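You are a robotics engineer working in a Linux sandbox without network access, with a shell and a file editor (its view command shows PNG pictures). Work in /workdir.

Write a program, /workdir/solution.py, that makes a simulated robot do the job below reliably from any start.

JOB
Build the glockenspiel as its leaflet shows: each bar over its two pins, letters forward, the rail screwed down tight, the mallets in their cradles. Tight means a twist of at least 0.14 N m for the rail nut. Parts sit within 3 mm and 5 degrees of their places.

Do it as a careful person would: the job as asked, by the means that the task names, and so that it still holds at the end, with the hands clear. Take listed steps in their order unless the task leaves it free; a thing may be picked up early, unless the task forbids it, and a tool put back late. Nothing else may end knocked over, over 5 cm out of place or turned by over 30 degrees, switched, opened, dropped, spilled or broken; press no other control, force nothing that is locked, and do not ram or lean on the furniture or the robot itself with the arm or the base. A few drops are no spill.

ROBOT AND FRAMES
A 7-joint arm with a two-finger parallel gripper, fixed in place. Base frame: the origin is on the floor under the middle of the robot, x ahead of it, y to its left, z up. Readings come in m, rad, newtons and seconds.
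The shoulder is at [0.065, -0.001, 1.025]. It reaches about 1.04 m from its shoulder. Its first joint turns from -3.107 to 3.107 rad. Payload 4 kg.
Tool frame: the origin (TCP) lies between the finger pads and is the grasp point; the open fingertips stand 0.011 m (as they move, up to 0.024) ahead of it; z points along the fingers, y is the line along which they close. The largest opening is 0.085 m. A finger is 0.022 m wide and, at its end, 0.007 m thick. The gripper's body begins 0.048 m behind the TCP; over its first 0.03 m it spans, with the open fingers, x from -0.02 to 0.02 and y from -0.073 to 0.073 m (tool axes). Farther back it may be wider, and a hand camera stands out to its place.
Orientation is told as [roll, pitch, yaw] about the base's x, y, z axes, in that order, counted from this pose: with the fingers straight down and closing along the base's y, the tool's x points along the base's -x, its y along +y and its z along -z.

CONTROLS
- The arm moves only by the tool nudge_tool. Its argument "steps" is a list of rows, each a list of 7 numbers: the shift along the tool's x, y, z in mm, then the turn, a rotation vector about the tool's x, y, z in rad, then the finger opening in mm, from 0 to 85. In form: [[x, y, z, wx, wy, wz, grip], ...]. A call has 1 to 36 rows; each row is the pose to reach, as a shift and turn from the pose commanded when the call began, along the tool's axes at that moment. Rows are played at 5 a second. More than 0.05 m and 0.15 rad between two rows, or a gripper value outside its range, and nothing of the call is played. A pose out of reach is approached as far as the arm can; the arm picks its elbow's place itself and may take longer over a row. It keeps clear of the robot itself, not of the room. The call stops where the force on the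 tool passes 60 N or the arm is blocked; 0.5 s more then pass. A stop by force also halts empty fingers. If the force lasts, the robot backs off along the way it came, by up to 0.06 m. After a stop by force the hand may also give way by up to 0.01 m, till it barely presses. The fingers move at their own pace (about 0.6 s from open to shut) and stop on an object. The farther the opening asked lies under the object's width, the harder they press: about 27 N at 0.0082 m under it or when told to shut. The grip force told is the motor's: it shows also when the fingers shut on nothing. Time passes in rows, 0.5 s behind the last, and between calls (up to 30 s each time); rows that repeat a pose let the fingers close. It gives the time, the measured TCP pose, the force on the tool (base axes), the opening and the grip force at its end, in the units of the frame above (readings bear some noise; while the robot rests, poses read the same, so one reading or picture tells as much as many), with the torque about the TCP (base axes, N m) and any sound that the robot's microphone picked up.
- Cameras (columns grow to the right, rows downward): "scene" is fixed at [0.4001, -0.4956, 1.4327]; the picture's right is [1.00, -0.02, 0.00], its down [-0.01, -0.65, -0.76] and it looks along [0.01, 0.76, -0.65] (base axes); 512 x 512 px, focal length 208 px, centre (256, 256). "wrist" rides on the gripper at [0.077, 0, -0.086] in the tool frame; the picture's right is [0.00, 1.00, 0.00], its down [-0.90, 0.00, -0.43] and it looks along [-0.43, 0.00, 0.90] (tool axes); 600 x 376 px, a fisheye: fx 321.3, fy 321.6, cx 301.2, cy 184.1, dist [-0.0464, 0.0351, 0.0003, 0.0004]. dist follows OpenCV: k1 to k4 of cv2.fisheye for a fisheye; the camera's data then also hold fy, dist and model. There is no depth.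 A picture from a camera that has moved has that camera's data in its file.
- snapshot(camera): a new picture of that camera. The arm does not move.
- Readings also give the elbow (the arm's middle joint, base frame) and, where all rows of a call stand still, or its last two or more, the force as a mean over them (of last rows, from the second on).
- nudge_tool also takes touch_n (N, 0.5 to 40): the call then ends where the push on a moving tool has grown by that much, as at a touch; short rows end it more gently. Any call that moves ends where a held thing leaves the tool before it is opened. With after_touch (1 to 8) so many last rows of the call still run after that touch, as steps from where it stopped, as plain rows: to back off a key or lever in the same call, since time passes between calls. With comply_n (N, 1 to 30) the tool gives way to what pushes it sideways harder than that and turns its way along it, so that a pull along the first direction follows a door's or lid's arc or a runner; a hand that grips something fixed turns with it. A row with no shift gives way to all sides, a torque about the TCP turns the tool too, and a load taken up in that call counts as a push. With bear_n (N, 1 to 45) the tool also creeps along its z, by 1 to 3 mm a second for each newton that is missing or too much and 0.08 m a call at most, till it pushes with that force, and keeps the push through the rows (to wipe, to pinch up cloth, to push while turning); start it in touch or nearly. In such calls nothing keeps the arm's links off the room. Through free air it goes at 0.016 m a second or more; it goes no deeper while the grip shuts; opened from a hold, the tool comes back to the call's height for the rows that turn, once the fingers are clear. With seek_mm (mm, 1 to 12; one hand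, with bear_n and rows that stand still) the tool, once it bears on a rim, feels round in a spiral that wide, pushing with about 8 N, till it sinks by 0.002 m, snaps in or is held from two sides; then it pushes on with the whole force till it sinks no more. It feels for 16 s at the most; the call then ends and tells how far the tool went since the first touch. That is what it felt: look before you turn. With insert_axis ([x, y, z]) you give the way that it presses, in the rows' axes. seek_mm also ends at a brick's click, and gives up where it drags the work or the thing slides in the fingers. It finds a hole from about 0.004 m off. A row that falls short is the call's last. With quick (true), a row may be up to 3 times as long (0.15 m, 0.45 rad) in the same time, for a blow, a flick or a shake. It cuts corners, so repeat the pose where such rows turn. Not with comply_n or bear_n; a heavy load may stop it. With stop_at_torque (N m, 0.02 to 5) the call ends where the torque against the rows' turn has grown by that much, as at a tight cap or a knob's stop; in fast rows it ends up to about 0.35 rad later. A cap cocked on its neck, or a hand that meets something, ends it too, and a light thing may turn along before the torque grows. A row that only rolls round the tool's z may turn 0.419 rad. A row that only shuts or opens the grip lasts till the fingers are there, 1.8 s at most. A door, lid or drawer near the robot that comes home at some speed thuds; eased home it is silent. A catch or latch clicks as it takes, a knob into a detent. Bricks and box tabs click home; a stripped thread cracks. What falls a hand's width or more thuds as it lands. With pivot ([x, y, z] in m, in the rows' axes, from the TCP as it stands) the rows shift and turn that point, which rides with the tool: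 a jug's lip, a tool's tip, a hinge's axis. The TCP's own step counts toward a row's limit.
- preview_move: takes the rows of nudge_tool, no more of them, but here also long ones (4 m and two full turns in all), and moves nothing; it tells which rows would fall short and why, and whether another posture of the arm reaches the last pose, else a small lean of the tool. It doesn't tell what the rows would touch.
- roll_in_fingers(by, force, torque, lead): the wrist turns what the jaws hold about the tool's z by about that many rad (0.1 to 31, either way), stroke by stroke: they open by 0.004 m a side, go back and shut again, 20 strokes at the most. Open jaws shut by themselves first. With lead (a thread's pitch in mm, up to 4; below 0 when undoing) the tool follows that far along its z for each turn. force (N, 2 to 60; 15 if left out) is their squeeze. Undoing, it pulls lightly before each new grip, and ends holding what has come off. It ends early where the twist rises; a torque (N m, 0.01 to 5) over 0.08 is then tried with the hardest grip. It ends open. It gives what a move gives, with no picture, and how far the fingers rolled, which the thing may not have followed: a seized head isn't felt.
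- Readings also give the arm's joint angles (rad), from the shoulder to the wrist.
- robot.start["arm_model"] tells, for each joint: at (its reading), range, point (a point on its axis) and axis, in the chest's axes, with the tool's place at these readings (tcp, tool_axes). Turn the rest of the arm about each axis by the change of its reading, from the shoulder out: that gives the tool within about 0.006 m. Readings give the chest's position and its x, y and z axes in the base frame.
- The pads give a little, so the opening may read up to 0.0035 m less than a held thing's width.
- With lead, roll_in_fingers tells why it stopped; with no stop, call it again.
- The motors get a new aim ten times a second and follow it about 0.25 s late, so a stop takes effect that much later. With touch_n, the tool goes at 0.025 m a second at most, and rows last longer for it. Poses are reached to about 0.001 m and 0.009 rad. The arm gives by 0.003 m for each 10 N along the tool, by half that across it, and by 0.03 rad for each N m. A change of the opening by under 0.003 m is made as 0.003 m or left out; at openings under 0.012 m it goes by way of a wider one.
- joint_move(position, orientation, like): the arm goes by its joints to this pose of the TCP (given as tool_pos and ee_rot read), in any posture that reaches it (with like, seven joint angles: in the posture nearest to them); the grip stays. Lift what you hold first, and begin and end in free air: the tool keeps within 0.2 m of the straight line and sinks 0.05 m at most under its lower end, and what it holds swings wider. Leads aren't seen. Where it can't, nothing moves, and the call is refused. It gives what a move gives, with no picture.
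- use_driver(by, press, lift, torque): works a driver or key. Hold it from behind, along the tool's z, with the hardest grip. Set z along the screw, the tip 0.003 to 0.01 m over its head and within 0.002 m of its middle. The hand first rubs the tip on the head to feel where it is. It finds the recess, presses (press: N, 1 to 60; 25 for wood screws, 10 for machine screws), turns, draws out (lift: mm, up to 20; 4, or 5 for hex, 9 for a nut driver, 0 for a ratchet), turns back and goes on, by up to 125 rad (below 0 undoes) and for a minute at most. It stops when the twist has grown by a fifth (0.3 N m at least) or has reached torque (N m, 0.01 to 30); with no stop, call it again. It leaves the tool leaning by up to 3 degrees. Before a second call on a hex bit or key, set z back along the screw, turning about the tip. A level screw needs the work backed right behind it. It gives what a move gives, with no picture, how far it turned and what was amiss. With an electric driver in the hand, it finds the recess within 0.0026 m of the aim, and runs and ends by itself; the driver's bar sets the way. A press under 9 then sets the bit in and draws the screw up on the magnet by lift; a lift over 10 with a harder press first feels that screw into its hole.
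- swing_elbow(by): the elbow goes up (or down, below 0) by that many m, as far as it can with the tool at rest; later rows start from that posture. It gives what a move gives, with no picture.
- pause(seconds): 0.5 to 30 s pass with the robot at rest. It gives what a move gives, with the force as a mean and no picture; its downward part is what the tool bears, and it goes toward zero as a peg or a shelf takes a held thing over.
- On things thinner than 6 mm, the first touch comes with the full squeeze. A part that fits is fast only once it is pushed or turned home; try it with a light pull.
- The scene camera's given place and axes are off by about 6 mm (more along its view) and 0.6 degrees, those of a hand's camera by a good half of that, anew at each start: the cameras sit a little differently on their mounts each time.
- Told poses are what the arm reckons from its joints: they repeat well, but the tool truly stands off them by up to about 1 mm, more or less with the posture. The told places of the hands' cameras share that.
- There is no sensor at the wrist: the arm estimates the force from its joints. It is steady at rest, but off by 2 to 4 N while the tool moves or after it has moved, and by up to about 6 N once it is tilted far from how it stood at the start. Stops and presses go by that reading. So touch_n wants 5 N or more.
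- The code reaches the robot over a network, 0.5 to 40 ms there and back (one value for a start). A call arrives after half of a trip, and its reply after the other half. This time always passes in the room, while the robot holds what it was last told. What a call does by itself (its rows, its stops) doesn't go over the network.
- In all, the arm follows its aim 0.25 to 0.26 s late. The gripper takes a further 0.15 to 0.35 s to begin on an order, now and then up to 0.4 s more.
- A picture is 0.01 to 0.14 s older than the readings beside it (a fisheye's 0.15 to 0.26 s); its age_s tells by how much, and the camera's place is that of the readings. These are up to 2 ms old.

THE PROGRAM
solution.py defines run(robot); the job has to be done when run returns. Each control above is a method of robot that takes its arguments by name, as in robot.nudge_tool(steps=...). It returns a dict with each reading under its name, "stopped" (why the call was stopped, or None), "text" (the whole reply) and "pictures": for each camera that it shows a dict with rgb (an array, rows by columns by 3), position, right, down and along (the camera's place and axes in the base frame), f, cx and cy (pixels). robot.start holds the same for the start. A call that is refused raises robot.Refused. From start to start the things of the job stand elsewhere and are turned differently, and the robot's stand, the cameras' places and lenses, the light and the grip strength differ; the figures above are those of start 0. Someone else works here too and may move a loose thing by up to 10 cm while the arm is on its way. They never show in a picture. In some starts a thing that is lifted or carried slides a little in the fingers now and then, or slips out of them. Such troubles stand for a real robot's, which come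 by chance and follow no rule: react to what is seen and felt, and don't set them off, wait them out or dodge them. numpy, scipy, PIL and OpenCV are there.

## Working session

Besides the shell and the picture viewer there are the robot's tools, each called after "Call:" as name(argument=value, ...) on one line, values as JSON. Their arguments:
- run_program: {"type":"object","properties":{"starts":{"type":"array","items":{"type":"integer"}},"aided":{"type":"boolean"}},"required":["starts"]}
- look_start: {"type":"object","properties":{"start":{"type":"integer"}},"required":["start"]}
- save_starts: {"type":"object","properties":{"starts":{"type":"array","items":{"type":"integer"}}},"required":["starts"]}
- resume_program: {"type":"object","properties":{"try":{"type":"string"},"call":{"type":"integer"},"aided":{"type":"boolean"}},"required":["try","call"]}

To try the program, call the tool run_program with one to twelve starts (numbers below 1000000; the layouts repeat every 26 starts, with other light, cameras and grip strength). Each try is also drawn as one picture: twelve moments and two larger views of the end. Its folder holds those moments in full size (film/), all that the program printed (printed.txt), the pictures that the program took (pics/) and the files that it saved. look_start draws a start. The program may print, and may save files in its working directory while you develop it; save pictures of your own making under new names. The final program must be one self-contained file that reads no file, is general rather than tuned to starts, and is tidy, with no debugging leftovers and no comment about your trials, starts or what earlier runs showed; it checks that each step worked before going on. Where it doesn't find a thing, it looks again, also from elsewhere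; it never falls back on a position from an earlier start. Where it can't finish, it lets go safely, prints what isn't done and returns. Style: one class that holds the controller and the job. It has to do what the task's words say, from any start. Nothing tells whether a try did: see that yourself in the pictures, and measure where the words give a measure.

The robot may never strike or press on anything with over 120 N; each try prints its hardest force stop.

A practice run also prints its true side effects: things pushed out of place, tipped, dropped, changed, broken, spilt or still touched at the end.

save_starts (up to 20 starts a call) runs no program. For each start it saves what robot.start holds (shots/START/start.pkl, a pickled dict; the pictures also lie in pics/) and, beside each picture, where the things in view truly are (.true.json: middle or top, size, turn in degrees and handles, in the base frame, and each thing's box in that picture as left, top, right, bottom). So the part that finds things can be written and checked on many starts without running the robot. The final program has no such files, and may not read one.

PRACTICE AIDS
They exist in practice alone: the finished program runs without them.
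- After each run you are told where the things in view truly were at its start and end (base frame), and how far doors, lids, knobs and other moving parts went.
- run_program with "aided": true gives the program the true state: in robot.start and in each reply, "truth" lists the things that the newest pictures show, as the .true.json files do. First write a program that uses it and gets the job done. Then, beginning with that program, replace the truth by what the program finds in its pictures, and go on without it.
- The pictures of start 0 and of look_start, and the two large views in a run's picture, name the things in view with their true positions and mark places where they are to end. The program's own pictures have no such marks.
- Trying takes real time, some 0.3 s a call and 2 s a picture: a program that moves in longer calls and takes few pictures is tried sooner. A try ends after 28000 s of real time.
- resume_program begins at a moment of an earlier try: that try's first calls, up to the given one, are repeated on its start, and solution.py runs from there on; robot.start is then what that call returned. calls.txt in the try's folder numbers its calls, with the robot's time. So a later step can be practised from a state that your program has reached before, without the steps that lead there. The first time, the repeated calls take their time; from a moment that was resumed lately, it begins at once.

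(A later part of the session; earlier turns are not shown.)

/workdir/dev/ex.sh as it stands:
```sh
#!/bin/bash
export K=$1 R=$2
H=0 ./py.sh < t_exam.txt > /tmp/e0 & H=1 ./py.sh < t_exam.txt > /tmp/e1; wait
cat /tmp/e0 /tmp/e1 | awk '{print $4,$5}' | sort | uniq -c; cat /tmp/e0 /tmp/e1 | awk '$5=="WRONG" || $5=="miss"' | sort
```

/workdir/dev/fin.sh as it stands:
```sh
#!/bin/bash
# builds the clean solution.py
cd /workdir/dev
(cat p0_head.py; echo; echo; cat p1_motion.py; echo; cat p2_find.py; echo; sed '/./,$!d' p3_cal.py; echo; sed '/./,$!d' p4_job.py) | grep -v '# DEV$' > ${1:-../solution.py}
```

```bash
cd /workdir/dev; grep -n "face_down" -B3 -A3 p4_job.py | head -80; time ./ex.sh bar '0[56]*'
```

```text
83-    def errands(self, part):
84-        """What may be done with a part, the most useful first, each with the grips and the seats for it.
85-        What lies askew is laid on a free spot, and what lies the wrong way up is turned over there."""
86:        if not part.face_down and not part.on_edge:
87-            yield self.put, part.grips, [(cost + 0.15 * gap(part.pose, self.frame @ seat)[1], seat)
88-                                         for cost, seat in part.seats]
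89-        grips, spots = part.grips, self.lay_bys(part)
90-        if part.kind == 'mallet':
91-            grips, spots = grips + part.turning, [(cost, spot) for cost, spot in spots if spot[0, 0] > 0]
92:        elif part.kind == 'nut' and (part.on_edge or part.face_down):
93-            tip = pose(turn=(0, -1.05, 0)) if part.on_edge else pose(5 * MM * UP, (0, 1.35, 0))
94-            stands = [(cost, spot @ flat((0, 0, 0), yaw) @ tip) for (cost, spot), yaw in product(spots, (0, np.pi / 2))]
95-            if part.on_edge:
96-                yield self.roll_over, grips, stands
97:            for side in (1.4, -1.4, 1.0, -1.0, 2.0, -2.0) if part.face_down else ():
98-                part.pose = flat(part.pose[:3, 3], self.bearing(part.pose[:3, 3]) + side)
99-                yield self.roll_over, part.turning, stands
100-        elif part.on_edge:
101-            yield self.roll_over, grips, [(cost, spot @ pose(turn=(roll, 0, 0)))
102-                                          for (cost, spot), roll in product(spots, (-0.7, 0.7))]
103:        elif part.face_down:
104-            foot = pose((part.length / 2, 0, 0))
105-            stands = [(cost + 4 * angle, spot @ foot @ pose(turn=(0, angle, 0)) @ inv(foot) @ pose(turn=np.pi * axis))
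106-                      for (cost, spot), angle, axis in product(spots, (1.2, 1.3, 1.4), np.eye(3)[:2])]
--
206-            slack = (2, 2, 0, 0, 0, 40) if part.kind == 'nut' else (4, 4, 0, 0, 0, 40)
207-            place, share = self.fit([view], part.outline, part.pose, slack, (10, 7, 5, 3, 2, 1.5))
208-            mark = max(self.likeness(view, part, place), self.agreement(view, part, place),
209:                       share * (part.on_edge or part.face_down))
210-            print(part.name, 'seen', errand.__name__, fmt(inv(self.frame) @ place), round(mark, 2), 'tool', fmt(inv(self.frame) @ self.tool), opening)  # DEV
211-            distance, angle = gap(part.pose, place)
212-            if mark < 0.58 or distance < 7 * MM and angle < 0.15:
--
272-        """Sets a nut that is upside down on its rim, or lays flat what stands on its edge, a nut its +x face up."""
273-        self.lay_down(part, seats)
274-        ahead = -part.pose[:3, 2] if part.kind == 'nut' else part.pose[:3, 0]
275:        vars(part).update(part.forms[not part.on_edge], face_down=False)
276-        part.pose = flat(part.pose[:3, 3], np.arctan2(ahead[1], ahead[0]))
277-        part.top = ahead if part.on_edge else UP
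278-
--
415-        if not self.sits(part, [self.look()] if part.kind == 'bar' else None):
416-            raise Setback('it does not sit in its place')
417-        if part.kind == 'nut' and (part.pose - self.frame @ part.seat)[2, 3] < 3 * MM:
418:            part.face_down = True
419-            raise Setback('it slides over the thread this way up')
420-
421-    # ---------------------------------------------------------------- screwing
--
509-                if attempt > 1:
510-                    self.check_frame()
511-                seated = self.near_seat(part) and self.sits(part)
512:                if not seated and (attempt or part.pose is None or self.near_seat(part) or part.face_down
513-                                   or part.kind == 'nut'):
514-                    self.locate(part)
515-                    for nut in (other for other in self.neighbours(part, 0) if other.kind == 'nut'):
516-                        self.examine(nut, nut.pose)
517-                    seated = self.near_seat(part) and self.sits(part)
518:                if not seated or part.face_down:
519-                    errand = self.fetch(part, self.errands)
520-                    if errand is None:
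521-                        self.make_room(part)
      1 WRONG WRONG
      1 WRONG none
      2 WRONG right
      1 miss WRONG
      5 miss miss
      6 miss right
      9 none none
      3 none right
    246 right right
053_start66 24 orange WRONG WRONG
053_start66 33 orange miss miss
054_start68 72 pink miss miss
056_start71 38 yellow miss miss
056_start73 67 green miss miss
058_start3 48 orange miss miss
058_start3 51 orange miss WRONG
real	2m40.594s
user	5m4.177s
sys	0m2.185s
```

```bash
cd /workdir/dev; mkdir -p old/v66; cp p?_*.py old/v66/; cp old/v65/p?_*.py .; ./ex.sh bar '0[56]*'; cp old/v66/p?_*.py .; diff -q p2_find.py old/v65/p2_find.py
```

```text
      1 WRONG WRONG
      1 WRONG none
      2 WRONG right
      1 miss WRONG
      6 miss miss
      5 miss right
      1 none WRONG
      8 none none
      3 none right
    246 right right
050_start38 81 orange none WRONG
053_start66 24 orange WRONG WRONG
053_start66 33 orange miss miss
054_start68 72 pink miss miss
056_start71 38 yellow miss miss
056_start73 67 green miss miss
058_start3 48 orange miss miss
058_start3 51 orange miss WRONG
058_start7 53 green miss miss
Files p2_find.py and old/v65/p2_find.py differ
```

```bash
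cd /workdir/dev; ./fin.sh; cp ../solution.py old/v66_solution.py; wc -l ../solution.py; awk 'length>120' ../solution.py; grep -c DEV ../solution.py; python -m pyflakes ../solution.py 2>&1 | head; cat rs.sh; cat ch.sh | head -30
```

```text
1811 ../solution.py
0
python3.13: No module named pyflakes
#!/bin/bash
# rs.sh RUN view parts [extra files]: prepares a resume experiment and prints the call number
cd /workdir/dev; echo "$1,$2,$3" > case.txt; ./mk.sh p4_job.py dbg.py $4 exp10.py; grep snapshot ../runs/$1/calls.txt | sed -n "$(($2+1))p"
#!/bin/bash
export K=$1 N=$2; (H=0 ./py.sh < t_chain2.txt > /tmp/c0 &  H=1 ./py.sh < t_chain2.txt > /tmp/c1; wait); cat /tmp/c0 /tmp/c1 > /tmp/c_$1
awk '{for(i=3;i<=NF;i++){n=split($i,a,"-"); if($i ~ /put!?$/) c[n-1]++; else printf "%s:%s ",$1,$i}} END{print ""; for(k in c) printf "%s steps:%d  ",k,c[k]; print ""}' /tmp/c_$1
```

Call:
run_program(starts=[136,146,147,148,149,150,151,152,153,154,155,156])

```text
start 136: the program ran to its end; ended at 1073 s after 663 calls; force stops 0; side effects: none; picture: runs/069_start136/film.png
truly, at the start (base frame, m): glockenspiel frame middle [0.538, 0.343, 0.756], turned -47.0 degrees; tone bar middle [0.26, 0.459, 0.742], turned -46.0 degrees; tone bar middle [0.759, -0.005, 0.742], turned -39.0 degrees; tone bar middle [0.638, 0.092, 0.742], turned -39.0 degrees; tone bar middle [0.187, 0.534, 0.742], turned -46.0 degrees; tone bar middle [0.678, 0.06, 0.742], turned -39.0 degrees; tone bar middle [0.296, 0.422, 0.742], turned -46.0 degrees; tone bar middle [0.719, 0.027, 0.742], turned -39.0 degrees; tone bar middle [0.223, 0.496, 0.742], turned -46.0 degrees; keeper rail middle [0.416, 0.204, 0.729], turned 127.0 degrees; mallet middle [0.373, 0.601, 0.744],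 turned -46.0 degrees; mallet middle [0.814, 0.182, 0.744], turned -39.0 degrees; rail nut middle [0.459, 0.649, 0.731], turned 75.0 degrees; rail nut middle [0.726, 0.188, 0.736], turned -121.0 degrees; parts rest middle [0.284, 0.52, 0.738], turned -46.0 degrees; c six piano key middle [0.051, 0.711, 0.794], turned to -0.0 degrees (shut 0.0, open 3.0)
truly, at the end (base frame, m): glockenspiel frame middle [0.538, 0.343, 0.756], turned -47.0 degrees; tone bar middle [0.483, 0.44, 0.759], turned -47.0 degrees; tone bar middle [0.505, 0.42, 0.759], turned -47.0 degrees; tone bar middle [0.529, 0.398, 0.759], turned -47.0 degrees; tone bar middle [0.55, 0.376, 0.759], turned -47.0 degrees; tone bar middle [0.573, 0.355, 0.759], turned -47.0 degrees; tone bar middle [0.595, 0.334, 0.759], turned -47.0 degrees; tone bar middle [0.618, 0.313, 0.759], turned -47.0 degrees; tone bar middle [0.64, 0.291, 0.759], turned -46.0 degrees; keeper rail middle [0.587, 0.389, 0.772], turned 133.0 degrees; mallet middle [0.474, 0.278, 0.751], turned -47.0 degrees; mallet middle [0.493, 0.295, 0.751], turned -47.0 degrees; rail nut middle [0.487, 0.496, 0.782], turned 40.0 degrees; rail nut middle [0.687, 0.283, 0.782], turned 160.0 degrees; parts rest middle [0.284, 0.52, 0.738], turned -46.0 degrees; glockenspiel leaflet middle [0.733, 0.502, 0.858], turned -44.0 degrees
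truly, parts that move: c six piano key turns from 0 (shut) to 3 (open) degrees: -0 at the start, -0 to -0 on the way, -0 at the end
The right nut: it is not where it was.
The glockenspiel is built.

start 146: the program ran to its end; ended at 989 s after 538 calls; force stops 0; side effects: none; picture: runs/069_start146/film.png
truly, at the start (base frame, m): glockenspiel frame middle [0.644, 0.369, 0.756], turned -44.0 degrees; tone bar middle [0.39, 0.521, 0.742], turned -46.0 degrees; tone bar middle [0.855, 0.016, 0.742], turned -43.0 degrees; tone bar middle [0.741, 0.123, 0.742], turned -43.0 degrees; tone bar middle [0.318, 0.596, 0.742], turned -46.0 degrees; tone bar middle [0.779, 0.087, 0.742], turned -43.0 degrees; tone bar middle [0.426, 0.483, 0.742], turned -46.0 degrees; tone bar middle [0.817, 0.052, 0.742], turned -43.0 degrees; tone bar middle [0.354, 0.558, 0.742], turned -46.0 degrees; keeper rail middle [0.527, 0.206, 0.729], turned -48.0 degrees; mallet middle [0.505, 0.662, 0.744], turned -46.0 degrees; mallet middle [0.924, 0.198, 0.744], turned -43.0 degrees; rail nut middle [0.492, 0.558, 0.736], turned -129.0 degrees; rail nut middle [0.558, 0.254, 0.731], turned 65.0 degrees; c six piano key middle [0.157, 0.747, 0.794], turned to -0.0 degrees (shut 0.0, open 3.0); b five piano key middle [0.135, 0.755, 0.794], turned to -0.0 degrees (shut 0.0, open 3.0)
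truly, at the end (base frame, m): glockenspiel frame middle [0.644, 0.369, 0.756], turned -44.0 degrees; tone bar middle [0.584, 0.463, 0.759], turned -43.0 degrees; tone bar middle [0.608, 0.443, 0.759], turned -44.0 degrees; tone bar middle [0.632, 0.423, 0.759], turned -44.0 degrees; tone bar middle [0.655, 0.403, 0.759], turned -43.0 degrees; tone bar middle [0.679, 0.382, 0.759], turned -44.0 degrees; tone bar middle [0.703, 0.362, 0.759], turned -44.0 degrees; tone bar middle [0.727, 0.342, 0.759], turned -43.0 degrees; tone bar middle [0.373, 0.574, 0.732], turned 44.0 degrees; keeper rail middle [0.527, 0.206, 0.729], turned -48.0 degrees; mallet middle [0.492, 0.651, 0.744], turned -46.0 degrees; mallet middle [0.924, 0.198, 0.744], turned -43.0 degrees; rail nut middle [0.481, 0.548, 0.736], turned -128.0 degrees; rail nut middle [0.558, 0.254, 0.731], turned 65.0 degrees; parts rest middle [0.403, 0.569, 0.738], turned -46.0 degrees; c six piano key middle [0.157, 0.747, 0.794], turned to -0.0 degrees (shut 0.0, open 3.0)
truly, parts that move: c six piano key turns from 0 (shut) to 3 (open) degrees: -0 at the start, -0 to -0 on the way, -0 at the end; b five piano key turns from 0 (shut) to 3 (open) degrees: -0 at the start, -0 to -0 on the way, -0 at the end
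The pink bar: the arm stopped on its way: stopped in row 9: the held thing left the tool; the commanded pose is now the measured one.
The pink bar: the arm stopped on its way: stopped in row 9: the held thing left the tool; the commanded pose is now the measured one.
The pink bar: there was no room for the fingers.
The pink bar: the fingers met something on their way down.
The pink bar: the fingers met something on their way down.
The pink bar: the fingers met something on their way down.
The pink bar: the fingers met something on their way down.
The pink bar: the fingers met something on their way down.
The pink bar: the fingers met something on their way down.
The pink bar: the fingers met something on their way down.
The pink bar: the fingers met something on their way down.
The pink bar: the fingers met something on their way down.
The pink bar: the fingers met something on their way down.
The pink bar: the fingers met something on their way down.
The pink bar: the fingers met something on their way down.
The pink bar: the fingers met something on their way down.
The pink bar: the fingers met something on their way down.
The pink bar: the fingers did not close on it.
The pink bar: the fingers met something on their way down.
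The pink bar: the fingers met something on their way down.
The pink bar: the fingers met something on their way down.
The pink bar: the fingers met something on their way down.
The pink bar: the fingers met something on their way down.
The pink bar: there was no room for the fingers.
Stopped: the pink bar could not be fitted.
Not done: pink bar, rail, left nut, right nut, rear mallet, front mallet.

start 147: the program ran to its end; ended at 1044 s after 657 calls; force stops 0; side effects: none; picture: runs/069_start147/film.png
truly, at the start (base frame, m): glockenspiel frame middle [0.605, 0.253, 0.756], turned -40.0 degrees; tone bar middle [0.33, 0.364, 0.742], turned -45.0 degrees; tone bar middle [0.812, -0.076, 0.742], turned -49.0 degrees; tone bar middle [0.71, 0.042, 0.742], turned -49.0 degrees; tone bar middle [0.257, 0.438, 0.742], turned -45.0 degrees; tone bar middle [0.744, 0.003, 0.742], turned -49.0 degrees; tone bar middle [0.367, 0.327, 0.742], turned -45.0 degrees; tone bar middle [0.778, -0.037, 0.742], turned -49.0 degrees; tone bar middle [0.294, 0.401, 0.742], turned -45.0 degrees; keeper rail middle [0.505, 0.127, 0.729], turned -44.0 degrees; mallet middle [0.442, 0.508, 0.744], turned -45.0 degrees; mallet middle [0.9, 0.098, 0.744], turned -49.0 degrees; rail nut middle [0.243, 0.492, 0.731], turned 164.0 degrees; rail nut middle [0.485, 0.082, 0.731], turned -136.0 degrees; parts rest middle [0.806, 0.022, 0.738], turned -49.0 degrees; patch lead middle [0.863, -0.214, 0.728]
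truly, at the end (base frame, m): glockenspiel frame middle [0.606, 0.253, 0.756], turned -40.0 degrees; tone bar middle [0.54, 0.343, 0.759], turned -40.0 degrees; tone bar middle [0.565, 0.325, 0.759], turned -40.0 degrees; tone bar middle [0.59, 0.307, 0.759], turned -40.0 degrees; tone bar middle [0.614, 0.288, 0.759], turned -40.0 degrees; tone bar middle [0.639, 0.27, 0.759], turned -40.0 degrees; tone bar middle [0.664, 0.251, 0.759], turned -40.0 degrees; tone bar middle [0.689, 0.233, 0.759], turned -40.0 degrees; tone bar middle [0.713, 0.213, 0.759], turned -39.0 degrees; keeper rail middle [0.649, 0.304, 0.772], turned -40.0 degrees; mallet middle [0.55, 0.181, 0.751], turned -40.0 degrees; mallet middle [0.567, 0.201, 0.751], turned -40.0 degrees; rail nut middle [0.537, 0.399, 0.782], turned 131.0 degrees; rail nut middle [0.761, 0.211, 0.782], turned -167.0 degrees; parts rest middle [0.807, 0.022, 0.738], turned -49.0 degrees; parts rest middle [0.354, 0.425, 0.738], turned -45.0 degrees
truly, parts that move: c six piano key turns from 0 (shut) to 3 (open) degrees: -0 at the start, -0 to -0 on the way, -0 at the end
The glockenspiel is built.

start 148: the program ran to its end; ended at 1047 s after 651 calls; force stops 0; side effects: none; picture: runs/069_start148/film.png
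truly, at the start (base frame, m): glockenspiel frame middle [0.55, 0.362, 0.756], turned -42.0 degrees; tone bar middle [0.311, 0.496, 0.742], turned -45.0 degrees; tone bar middle [0.76, 0.058, 0.742], turned -48.0 degrees; tone bar middle [0.655, 0.173, 0.742], turned -48.0 degrees; tone bar middle [0.237, 0.569, 0.742], turned -45.0 degrees; tone bar middle [0.69, 0.135, 0.742], turned -48.0 degrees; tone bar middle [0.347, 0.459, 0.742], turned -45.0 degrees; tone bar middle [0.725, 0.096, 0.742], turned -48.0 degrees; tone bar middle [0.274, 0.532, 0.742], turned -45.0 degrees; keeper rail middle [0.431, 0.256, 0.729], turned -42.0 degrees; mallet middle [0.422, 0.639, 0.744], turned -45.0 degrees; mallet middle [0.844, 0.234, 0.744], turned -48.0 degrees; rail nut middle [0.434, 0.518, 0.736], turned 57.0 degrees; rail nut middle [0.84, 0.161, 0.736], turned 151.0 degrees; parts rest middle [0.335, 0.556, 0.738], turned -45.0 degrees; c six piano key middle [0.086, 0.747, 0.794], turned to -0.0 degrees (shut 0.0, open 3.0)
truly, at the end (base frame, m): glockenspiel frame middle [0.551, 0.361, 0.756], turned -43.0 degrees; tone bar middle [0.489, 0.454, 0.759], turned -42.0 degrees; tone bar middle [0.513, 0.434, 0.759], turned -42.0 degrees; tone bar middle [0.538, 0.415, 0.759], turned -43.0 degrees; tone bar middle [0.562, 0.395, 0.759], turned -42.0 degrees; tone bar middle [0.585, 0.375, 0.759], turned -42.0 degrees; tone bar middle [0.609, 0.356, 0.759], turned -43.0 degrees; tone bar middle [0.634, 0.336, 0.759], turned -42.0 degrees; tone bar middle [0.657, 0.315, 0.759], turned -43.0 degrees; keeper rail middle [0.596, 0.41, 0.772], turned -43.0 degrees; mallet middle [0.509, 0.31, 0.751], turned -43.0 degrees; mallet middle [0.492, 0.291, 0.751], turned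 -42.0 degrees; rail nut middle [0.489, 0.509, 0.782], turned 33.0 degrees; rail nut middle [0.704, 0.312, 0.782], turned 131.0 degrees; parts rest middle [0.752, 0.156, 0.738], turned -48.0 degrees; parts rest middle [0.335, 0.557, 0.738], turned -45.0 degrees
truly, parts that move: c six piano key turns from 0 (shut) to 3 (open) degrees: -0 at the start, -0 to -0 on the way, -0 at the end
The glockenspiel is built.

start 149: the program ran to its end; ended at 1105 s after 675 calls; force stops 0; side effects: none; picture: runs/069_start149/film.png
truly, at the start (base frame, m): glockenspiel frame middle [0.559, 0.28, 0.756], turned -45.0 degrees; tone bar middle [0.29, 0.402, 0.742], turned -41.0 degrees; tone bar middle [0.731, -0.059, 0.742], turned -45.0 degrees; tone bar middle [0.62, 0.05, 0.742], turned -45.0 degrees; tone bar middle [0.211, 0.469, 0.742], turned -41.0 degrees; tone bar middle [0.657, 0.014, 0.742], turned -45.0 degrees; tone bar middle [0.329, 0.368, 0.742], turned -41.0 degrees; tone bar middle [0.694, -0.023, 0.742], turned -45.0 degrees; tone bar middle [0.25, 0.436, 0.742], turned -41.0 degrees; keeper rail middle [0.421, 0.079, 0.729], turned 136.0 degrees; mallet middle [0.391, 0.553, 0.744], turned -41.0 degrees; mallet middle [0.805, 0.121, 0.744], turned -45.0 degrees; rail nut middle [0.396, 0.148, 0.731], turned -91.0 degrees; parts rest middle [0.309, 0.464, 0.738], turned -41.0 degrees; c six piano key middle [0.051, 0.64, 0.794], turned to -0.0 degrees (shut 0.0, open 3.0); b five piano key middle [0.029, 0.649, 0.794], turned to -0.0 degrees (shut 0.0, open 3.0)
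truly, at the end (base frame, m): glockenspiel frame middle [0.558, 0.28, 0.756], turned -45.0 degrees; tone bar middle [0.5, 0.374, 0.759], turned -45.0 degrees; tone bar middle [0.524, 0.355, 0.759], turned -44.0 degrees; tone bar middle [0.547, 0.335, 0.759], turned -45.0 degrees; tone bar middle [0.57, 0.314, 0.759], turned -45.0 degrees; tone bar middle [0.593, 0.294, 0.759], turned -44.0 degrees; tone bar middle [0.617, 0.273, 0.759], turned -44.0 degrees; tone bar middle [0.64, 0.252, 0.759], turned -44.0 degrees; tone bar middle [0.663, 0.231, 0.759], turned -45.0 degrees; keeper rail middle [0.606, 0.328, 0.772], turned 135.0 degrees; mallet middle [0.497, 0.213, 0.751], turned -45.0 degrees; mallet middle [0.516, 0.231, 0.751], turned -45.0 degrees; rail nut middle [0.502, 0.431, 0.782], turned -125.0 degrees; rail nut middle [0.71, 0.226, 0.782], turned -54.0 degrees; parts rest middle [0.718, 0.039, 0.738], turned -44.0 degrees; glockenspiel leaflet middle [0.744, 0.422, 0.858], turned -43.0 degrees
truly, parts that move: c six piano key turns from 0 (shut) to 3 (open) degrees: -0 at the start, -0 to -0 on the way, -0 at the end; b five piano key turns from 0 (shut) to 3 (open) degrees: -0 at the start, -0 to -0 on the way, -0 at the end; a sharp five piano key turns from 0 (shut) to 3 (open) degrees: -0 at the start, -0 to -0 on the way, -0 at the end; g sharp five piano key turns from 0 (shut) to 3 (open) degrees: -0 at the start, -0 to -0 on the way, -0 at the end
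The blue bar: stopped in row 5: the held thing left the tool; the commanded pose is now the measured one.
The left nut: it is not where it was.
The glockenspiel is built.

start 150: the program ran to its end; ended at 1058 s after 660 calls; force stops 0; side effects: none; picture: runs/069_start150/film.png
truly, at the start (base frame, m): glockenspiel frame middle [0.557, 0.355, 0.756], turned -50.0 degrees; tone bar middle [0.289, 0.479, 0.742], turned -42.0 degrees; tone bar middle [0.774, 0.041, 0.742], turned -46.0 degrees; tone bar middle [0.665, 0.152, 0.742], turned -46.0 degrees; tone bar middle [0.212, 0.549, 0.742], turned -42.0 degrees; tone bar middle [0.701, 0.115, 0.742], turned -46.0 degrees; tone bar middle [0.328, 0.444, 0.742], turned -42.0 degrees; tone bar middle [0.738, 0.078, 0.742], turned -46.0 degrees; tone bar middle [0.251, 0.514, 0.742], turned -42.0 degrees; keeper rail middle [0.422, 0.235, 0.729], turned -45.0 degrees; mallet middle [0.394, 0.627, 0.744], turned -42.0 degrees; mallet middle [0.851, 0.22, 0.744], turned -46.0 degrees; rail nut middle [0.529, 0.67, 0.731], turned -74.0 degrees; rail nut middle [0.627, 0.021, 0.731], turned -51.0 degrees; parts rest middle [0.31, 0.541, 0.738], turned -42.0 degrees
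truly, at the end (base frame, m): glockenspiel frame middle [0.558, 0.354, 0.756], turned -50.0 degrees; tone bar middle [0.509, 0.455, 0.759], turned -50.0 degrees; tone bar middle [0.531, 0.432, 0.759], turned -50.0 degrees; tone bar middle [0.552, 0.41, 0.759], turned -51.0 degrees; tone bar middle [0.573, 0.387, 0.759], turned -50.0 degrees; tone bar middle [0.594, 0.364, 0.759], turned -50.0 degrees; tone bar middle [0.616, 0.341, 0.759], turned -50.0 degrees; tone bar middle [0.636, 0.318, 0.759], turned -50.0 degrees; tone bar middle [0.657, 0.295, 0.759], turned -50.0 degrees; keeper rail middle [0.61, 0.397, 0.772], turned -50.0 degrees; mallet middle [0.491, 0.292, 0.751], turned -50.0 degrees; mallet middle [0.51, 0.309, 0.751], turned -50.0 degrees; rail nut middle [0.516, 0.51, 0.782], turned -104.0 degrees; rail nut middle [0.703, 0.285, 0.782], turned -73.0 degrees; parts rest middle [0.311, 0.541, 0.738], turned -42.0 degrees; parts rest middle [0.763, 0.139, 0.738], turned -45.0 degrees
truly, parts that move: b five piano key turns from 0 (shut) to 3 (open) degrees: -0 at the start, -0 to -0 on the way, -0 at the end; c six piano key turns from 0 (shut) to 3 (open) degrees: -0 at the start, -0 to -0 on the way, -0 at the end; a sharp five piano key turns from 0 (shut) to 3 (open) degrees: -0 at the start, -0 to -0 on the way, -0 at the end; g sharp five piano key turns from 0 (shut) to 3 (open) degrees: -0 at the start, -0 to -0 on the way, -0 at the end
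The orange bar: the arm stopped on its way: stopped in row 18: the held thing left the tool; the commanded pose is now the measured one.
The glockenspiel is built.

start 151: the program ran to its end; ended at 1051 s after 655 calls; force stops 0; side effects: none; picture: runs/069_start151/film.png
truly, at the start (base frame, m): glockenspiel frame middle [0.563, 0.285, 0.756], turned -42.0 degrees; tone bar middle [0.306, 0.444, 0.742], turned -44.0 degrees; tone bar middle [0.833, -0.012, 0.742], turned -46.0 degrees; tone bar middle [0.725, 0.099, 0.742], turned -46.0 degrees; tone bar middle [0.232, 0.517, 0.742], turned -44.0 degrees; tone bar middle [0.761, 0.062, 0.742], turned -46.0 degrees; tone bar middle [0.344, 0.408, 0.742], turned -44.0 degrees; tone bar middle [0.797, 0.025, 0.742], turned -46.0 degrees; tone bar middle [0.269, 0.481, 0.742], turned -44.0 degrees; keeper rail middle [0.473, 0.147, 0.729], turned -44.0 degrees; mallet middle [0.416, 0.589, 0.744], turned -44.0 degrees; mallet middle [0.911, 0.167, 0.744], turned -46.0 degrees; rail nut middle [0.436, 0.436, 0.731], turned -13.0 degrees; parts rest middle [0.33, 0.506, 0.738], turned -44.0 degrees; c six piano key middle [0.086, 0.676, 0.794], turned to -0.0 degrees (shut 0.0, open 3.0); b five piano key middle [0.064, 0.684, 0.794], turned to -0.0 degrees (shut 0.0, open 3.0)
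truly, at the end (base frame, m): glockenspiel frame middle [0.563, 0.285, 0.756], turned -43.0 degrees; tone bar middle [0.501, 0.378, 0.759], turned -42.0 degrees; tone bar middle [0.525, 0.358, 0.759], turned -43.0 degrees; tone bar middle [0.55, 0.339, 0.759], turned -43.0 degrees; tone bar middle [0.573, 0.319, 0.759], turned -42.0 degrees; tone bar middle [0.597, 0.299, 0.759], turned -43.0 degrees; tone bar middle [0.62, 0.279, 0.759], turned -42.0 degrees; tone bar middle [0.644, 0.259, 0.759], turned -43.0 degrees; tone bar middle [0.668, 0.24, 0.759], turned -42.0 degrees; keeper rail middle [0.608, 0.334, 0.772], turned -43.0 degrees; mallet middle [0.504, 0.214, 0.751], turned -42.0 degrees; mallet middle [0.521, 0.234, 0.751], turned -42.0 degrees; rail nut middle [0.501, 0.433, 0.782], turned -49.0 degrees; rail nut middle [0.716, 0.235, 0.782], turned 167.0 degrees; parts rest middle [0.33, 0.506, 0.738], turned -44.0 degrees; glockenspiel leaflet middle [0.749, 0.483, 0.858], turned -45.0 degrees
truly, parts that move: c six piano key turns from 0 (shut) to 3 (open) degrees: -0 at the start, -0 to -0 on the way, -0 at the end; b five piano key turns from 0 (shut) to 3 (open) degrees: -0 at the start, -0 to -0 on the way, -0 at the end; a sharp five piano key turns from 0 (shut) to 3 (open) degrees: -0 at the start, -0 to -0 on the way, -0 at the end
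The glockenspiel is built.

start 152: the program ran to its end; ended at 1069 s after 672 calls; force stops 0; side effects: none; picture: runs/069_start152/film.png
truly, at the start (base frame, m): glockenspiel frame middle [0.564, 0.282, 0.756], turned -47.0 degrees; tone bar middle [0.283, 0.404, 0.742], turned -44.0 degrees; tone bar middle [0.775, -0.049, 0.742], turned -39.0 degrees; tone bar middle [0.653, 0.049, 0.742], turned -39.0 degrees; tone bar middle [0.208, 0.476, 0.742], turned -44.0 degrees; tone bar middle [0.694, 0.016, 0.742], turned -39.0 degrees; tone bar middle [0.321, 0.367, 0.742], turned -44.0 degrees; tone bar middle [0.734, -0.017, 0.742], turned -39.0 degrees; tone bar middle [0.246, 0.44, 0.742], turned -44.0 degrees; keeper rail middle [0.434, 0.191, 0.729], turned -49.0 degrees; mallet middle [0.393, 0.549, 0.744], turned -44.0 degrees; mallet middle [0.83, 0.138, 0.744], turned -39.0 degrees; rail nut middle [0.495, 0.639, 0.731], turned -30.0 degrees; rail nut middle [0.787, 0.049, 0.736], turned -97.0 degrees; parts rest middle [0.752, 0.046, 0.738], turned -39.0 degrees; patch lead middle [0.828, -0.178, 0.728]
truly, at the end (base frame, m): glockenspiel frame middle [0.564, 0.282, 0.756], turned -47.0 degrees; tone bar middle [0.51, 0.38, 0.759], turned -48.0 degrees; tone bar middle [0.533, 0.358, 0.759], turned -47.0 degrees; tone bar middle [0.555, 0.338, 0.759], turned -48.0 degrees; tone bar middle [0.578, 0.315, 0.759], turned -47.0 degrees; tone bar middle [0.6, 0.294, 0.759], turned -48.0 degrees; tone bar middle [0.622, 0.272, 0.759], turned -47.0 degrees; tone bar middle [0.645, 0.251, 0.759], turned -48.0 degrees; tone bar middle [0.666, 0.229, 0.759], turned -47.0 degrees; keeper rail middle [0.614, 0.327, 0.772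], turned -48.0 degrees; mallet middle [0.501, 0.217, 0.751], turned -47.0 degrees; mallet middle [0.519, 0.235, 0.751], turned -48.0 degrees; rail nut middle [0.515, 0.435, 0.782], turned -62.0 degrees; rail nut middle [0.713, 0.22, 0.782], turned -126.0 degrees; glockenspiel leaflet middle [0.78, 0.419, 0.858], turned -46.0 degrees; parts rest middle [0.752, 0.047, 0.738], turned -39.0 degrees
truly, parts that move: c six piano key turns from 0 (shut) to 3 (open) degrees: -0 at the start, -0 to -0 on the way, -0 at the end; a sharp five piano key turns from 0 (shut) to 3 (open) degrees: -0 at the start, -0 to -0 on the way, -0 at the end; b five piano key turns from 0 (shut) to 3 (open) degrees: -0 at the start, -0 to -0 on the way, -0 at the end
The glockenspiel is built.

start 153: the program ran to its end; ended at 1240 s after 763 calls; force stops 0; side effects: none; picture: runs/069_start153/film.png
truly, at the start (base frame, m): glockenspiel frame middle [0.551, 0.361, 0.756], turned -40.0 degrees; tone bar middle [0.292, 0.482, 0.742], turned -44.0 degrees; tone bar middle [0.795, 0.031, 0.742], turned -41.0 degrees; tone bar middle [0.677, 0.133, 0.742], turned -41.0 degrees; tone bar middle [0.217, 0.554, 0.742], turned -44.0 degrees; tone bar middle [0.717, 0.099, 0.742], turned -41.0 degrees; tone bar middle [0.329, 0.446, 0.742], turned -44.0 degrees; tone bar middle [0.756, 0.065, 0.742], turned -41.0 degrees; tone bar middle [0.255, 0.518, 0.742], turned -44.0 degrees; keeper rail middle [0.424, 0.242, 0.729], turned -48.0 degrees; mallet middle [0.402, 0.627, 0.744], turned -44.0 degrees; mallet middle [0.857, 0.216, 0.744], turned -41.0 degrees; rail nut middle [0.335, 0.621, 0.736], turned 72.0 degrees; parts rest middle [0.315, 0.543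, 0.738], turned -44.0 degrees; c six piano key middle [0.086, 0.747, 0.794], turned to -0.0 degrees (shut 0.0, open 3.0); b five piano key middle [0.064, 0.755, 0.794], turned to -0.0 degrees (shut 0.0, open 3.0)
truly, at the end (base frame, m): glockenspiel frame middle [0.547, 0.364, 0.756], turned -40.0 degrees; tone bar middle [0.481, 0.454, 0.759], turned -40.0 degrees; tone bar middle [0.506, 0.437, 0.759], turned -40.0 degrees; tone bar middle [0.531, 0.418, 0.759], turned -40.0 degrees; tone bar middle [0.555, 0.398, 0.759], turned -40.0 degrees; tone bar middle [0.581, 0.381, 0.759], turned -40.0 degrees; tone bar middle [0.605, 0.362, 0.759], turned -41.0 degrees; tone bar middle [0.63, 0.344, 0.759], turned -40.0 degrees; tone bar middle [0.654, 0.323, 0.759], turned -40.0 degrees; keeper rail middle [0.589, 0.416, 0.772], turned -40.0 degrees; mallet middle [0.507, 0.312, 0.751], turned -40.0 degrees; mallet middle [0.491, 0.292, 0.751], turned -40.0 degrees; rail nut middle [0.478, 0.51, 0.782], turned 36.0 degrees; rail nut middle [0.702, 0.322, 0.782], turned -152.0 degrees; parts rest middle [0.316, 0.544, 0.738], turned -44.0 degrees; glockenspiel leaflet middle [0.717, 0.572, 0.858], turned -43.0 degrees
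truly, parts that move: c six piano key turns from 0 (shut) to 3 (open) degrees: -0 at the start, -0 to -0 on the way, -0 at the end; b five piano key turns from 0 (shut) to 3 (open) degrees: -0 at the start, -0 to -0 on the way, -0 at the end; a sharp five piano key turns from 0 (shut) to 3 (open) degrees: -0 at the start, -0 to -0 on the way, -0 at the end; g sharp five piano key turns from 0 (shut) to 3 (open) degrees: -0 at the start, -0 to -0 on the way, -0 at the end
The orange bar: it slipped out of the fingers.
The green bar: the arm stopped on its way: stopped in row 5: the held thing left the tool; the commanded pose is now the measured one.
The right nut: it slides over the thread this way up.
The glockenspiel is built.

start 154: the program ran to its end; ended at 1082 s after 683 calls; force stops 0; side effects: none; picture: runs/069_start154/film.png
truly, at the start (base frame, m): glockenspiel frame middle [0.591, 0.456, 0.756], turned -48.0 degrees; tone bar middle [0.291, 0.537, 0.742], turned -44.0 degrees; tone bar middle [0.803, 0.112, 0.742], turned -44.0 degrees; tone bar middle [0.69, 0.22, 0.742], turned -44.0 degrees; tone bar middle [0.216, 0.61, 0.742], turned -44.0 degrees; tone bar middle [0.727, 0.184, 0.742], turned -44.0 degrees; tone bar middle [0.329, 0.501, 0.742], turned -44.0 degrees; tone bar middle [0.765, 0.148, 0.742], turned -44.0 degrees; tone bar middle [0.254, 0.573, 0.742], turned -44.0 degrees; keeper rail middle [0.472, 0.305, 0.729], turned -51.0 degrees; mallet middle [0.4, 0.683, 0.744], turned -44.0 degrees; mallet middle [0.874, 0.294, 0.744], turned -44.0 degrees; rail nut middle [0.449, 0.368, 0.731], turned -1.0 degrees; rail nut middle [0.591, 0.139, 0.731], turned 59.0 degrees
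truly, at the end (base frame, m): glockenspiel frame middle [0.589, 0.454, 0.756], turned -48.0 degrees; tone bar middle [0.536, 0.553, 0.759], turned -48.0 degrees; tone bar middle [0.558, 0.531, 0.759], turned -48.0 degrees; tone bar middle [0.58, 0.509, 0.759], turned -48.0 degrees; tone bar middle [0.602, 0.487, 0.759], turned -48.0 degrees; tone bar middle [0.624, 0.465, 0.759], turned -48.0 degrees; tone bar middle [0.646, 0.444, 0.759], turned -48.0 degrees; tone bar middle [0.668, 0.422, 0.759], turned -48.0 degrees; tone bar middle [0.69, 0.399, 0.759], turned -48.0 degrees; keeper rail middle [0.64, 0.499, 0.772], turned 132.0 degrees; mallet middle [0.523, 0.391, 0.751], turned -48.0 degrees; mallet middle [0.544, 0.408, 0.751], turned -48.0 degrees; rail nut middle [0.542, 0.608, 0.782], turned -50.0 degrees; rail nut middle [0.737, 0.39, 0.782], turned 9.0 degrees; parts rest middle [0.315, 0.599, 0.738], turned -44.0 degrees; glockenspiel leaflet middle [0.73, 0.639, 0.858], turned -45.0 degrees
truly, parts that move: c six piano key turns from 0 (shut) to 3 (open) degrees: -0 at the start, -0 to -0 on the way, -0 at the end; a sharp five piano key turns from 0 (shut) to 3 (open) degrees: -0 at the start, -0 to -0 on the way, -0 at the end; b five piano key turns from 0 (shut) to 3 (open) degrees: -0 at the start, -0 to -0 on the way, -0 at the end
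The glockenspiel is built.

start 155: the program ran to its end; ended at 1085 s after 680 calls; force stops 0; side effects: none; picture: runs/069_start155/film.png
truly, at the start (base frame, m): glockenspiel frame middle [0.561, 0.363, 0.756], turned -47.0 degrees; tone bar middle [0.281, 0.48, 0.742], turned -48.0 degrees; tone bar middle [0.79, 0.035, 0.742], turned -34.0 degrees; tone bar middle [0.661, 0.122, 0.742], turned -34.0 degrees; tone bar middle [0.211, 0.558, 0.742], turned -48.0 degrees; tone bar middle [0.704, 0.093, 0.742], turned -34.0 degrees; tone bar middle [0.316, 0.442, 0.742], turned -48.0 degrees; tone bar middle [0.747, 0.064, 0.742], turned -34.0 degrees; tone bar middle [0.246, 0.519, 0.742], turned -48.0 degrees; keeper rail middle [0.434, 0.268, 0.729], turned -38.0 degrees; mallet middle [0.4, 0.618, 0.744], turned -48.0 degrees; mallet middle [0.829, 0.226, 0.744], turned -34.0 degrees; parts rest middle [0.308, 0.54, 0.738], turned -48.0 degrees; c six piano key middle [0.086, 0.747, 0.794], turned to -0.0 degrees (shut 0.0, open 3.0); b five piano key middle [0.064, 0.755, 0.794], turned to -0.0 degrees (shut 0.0, open 3.0); a five piano key middle [0.047, 0.772, 0.794], turned to -0.0 degrees (shut 0.0, open 3.0)
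truly, at the end (base frame, m): glockenspiel frame middle [0.559, 0.363, 0.756], turned -47.0 degrees; tone bar middle [0.503, 0.461, 0.759], turned -47.0 degrees; tone bar middle [0.526, 0.44, 0.759], turned -46.0 degrees; tone bar middle [0.549, 0.418, 0.759], turned -47.0 degrees; tone bar middle [0.571, 0.397, 0.759], turned -47.0 degrees; tone bar middle [0.593, 0.375, 0.759], turned -47.0 degrees; tone bar middle [0.616, 0.354, 0.759], turned -47.0 degrees; tone bar middle [0.639, 0.333, 0.759], turned -47.0 degrees; tone bar middle [0.661, 0.311, 0.759], turned -46.0 degrees; keeper rail middle [0.609, 0.409, 0.772], turned -47.0 degrees; mallet middle [0.495, 0.299, 0.751], turned -47.0 degrees; mallet middle [0.514, 0.316, 0.751], turned -47.0 degrees; rail nut middle [0.508, 0.516, 0.782], turned -12.0 degrees; rail nut middle [0.709, 0.304, 0.782], turned 88.0 degrees; parts rest middle [0.309, 0.54, 0.738], turned -48.0 degrees; parts rest middle [0.76, 0.129, 0.738], turned -34.0 degrees
truly, parts that move: c six piano key turns from 0 (shut) to 3 (open) degrees: -0 at the start, -0 to -0 on the way, -0 at the end; b five piano key turns from 0 (shut) to 3 (open) degrees: -0 at the start, -0 to -0 on the way, -0 at the end; a five piano key turns from 0 (shut) to 3 (open) degrees: -0 at the start, -0 to -0 on the way, -0 at the end; a sharp five piano key turns from 0 (shut) to 3 (open) degrees: -0 at the start, -0 to -0 on the way, -0 at the end; g sharp five piano key turns from 0 (shut) to 3 (open) degrees: -0 at the start, -0 to -0 on the way, -0 at the end
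The glockenspiel is built.

start 156: the program ran to its end; ended at 1055 s after 645 calls; force stops 0; side effects: none; picture: runs/069_start156/film.png
truly, at the start (base frame, m): glockenspiel frame middle [0.569, 0.305, 0.756], turned -45.0 degrees; tone bar middle [0.301, 0.427, 0.742], turned -46.0 degrees; tone bar middle [0.763, -0.037, 0.742], turned -41.0 degrees; tone bar middle [0.645, 0.065, 0.742], turned -41.0 degrees; tone bar middle [0.229, 0.502, 0.742], turned -46.0 degrees; tone bar middle [0.684, 0.031, 0.742], turned -41.0 degrees; tone bar middle [0.337, 0.389, 0.742], turned -46.0 degrees; tone bar middle [0.724, -0.003, 0.742], turned -41.0 degrees; tone bar middle [0.265, 0.465, 0.742], turned -46.0 degrees; keeper rail middle [0.43, 0.184, 0.729], turned -48.0 degrees; mallet middle [0.416, 0.568, 0.744], turned -46.0 degrees; mallet middle [0.825, 0.148, 0.744], turned -41.0 degrees; rail nut middle [0.323, 0.537, 0.736], turned -44.0 degrees; parts rest middle [0.327, 0.487, 0.738], turned -46.0 degrees; c six piano key middle [0.086, 0.676, 0.794], turned to -0.0 degrees (shut 0.0, open 3.0); b five piano key middle [0.064, 0.684, 0.794], turned to -0.0 degrees (shut 0.0, open 3.0)
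truly, at the end (base frame, m): glockenspiel frame middle [0.569, 0.305, 0.756], turned -46.0 degrees; tone bar middle [0.512, 0.4, 0.759], turned -46.0 degrees; tone bar middle [0.536, 0.38, 0.759], turned -46.0 degrees; tone bar middle [0.559, 0.36, 0.759], turned -46.0 degrees; tone bar middle [0.581, 0.338, 0.759], turned -46.0 degrees; tone bar middle [0.604, 0.317, 0.759], turned -46.0 degrees; tone bar middle [0.627, 0.297, 0.759], turned -46.0 degrees; tone bar middle [0.649, 0.275, 0.759], turned -46.0 degrees; tone bar middle [0.671, 0.253, 0.759], turned -46.0 degrees; keeper rail middle [0.617, 0.351, 0.772], turned -46.0 degrees; mallet middle [0.506, 0.238, 0.751], turned -46.0 degrees; mallet middle [0.525, 0.256, 0.751], turned -46.0 degrees; rail nut middle [0.515, 0.456, 0.782], turned -58.0 degrees; rail nut middle [0.719, 0.247, 0.782], turned 140.0 degrees; glockenspiel leaflet middle [0.751, 0.436, 0.858], turned -45.0 degrees; parts rest middle [0.744, 0.06, 0.738], turned -41.0 degrees
truly, parts that move: c six piano key turns from 0 (shut) to 3 (open) degrees: -0 at the start, -0 to -0 on the way, -0 at the end; b five piano key turns from 0 (shut) to 3 (open) degrees: -0 at the start, -0 to -0 on the way, -0 at the end; a sharp five piano key turns from 0 (shut) to 3 (open) degrees: -0 at the start, -0 to -0 on the way, -0 at the end
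The glockenspiel is built.
```

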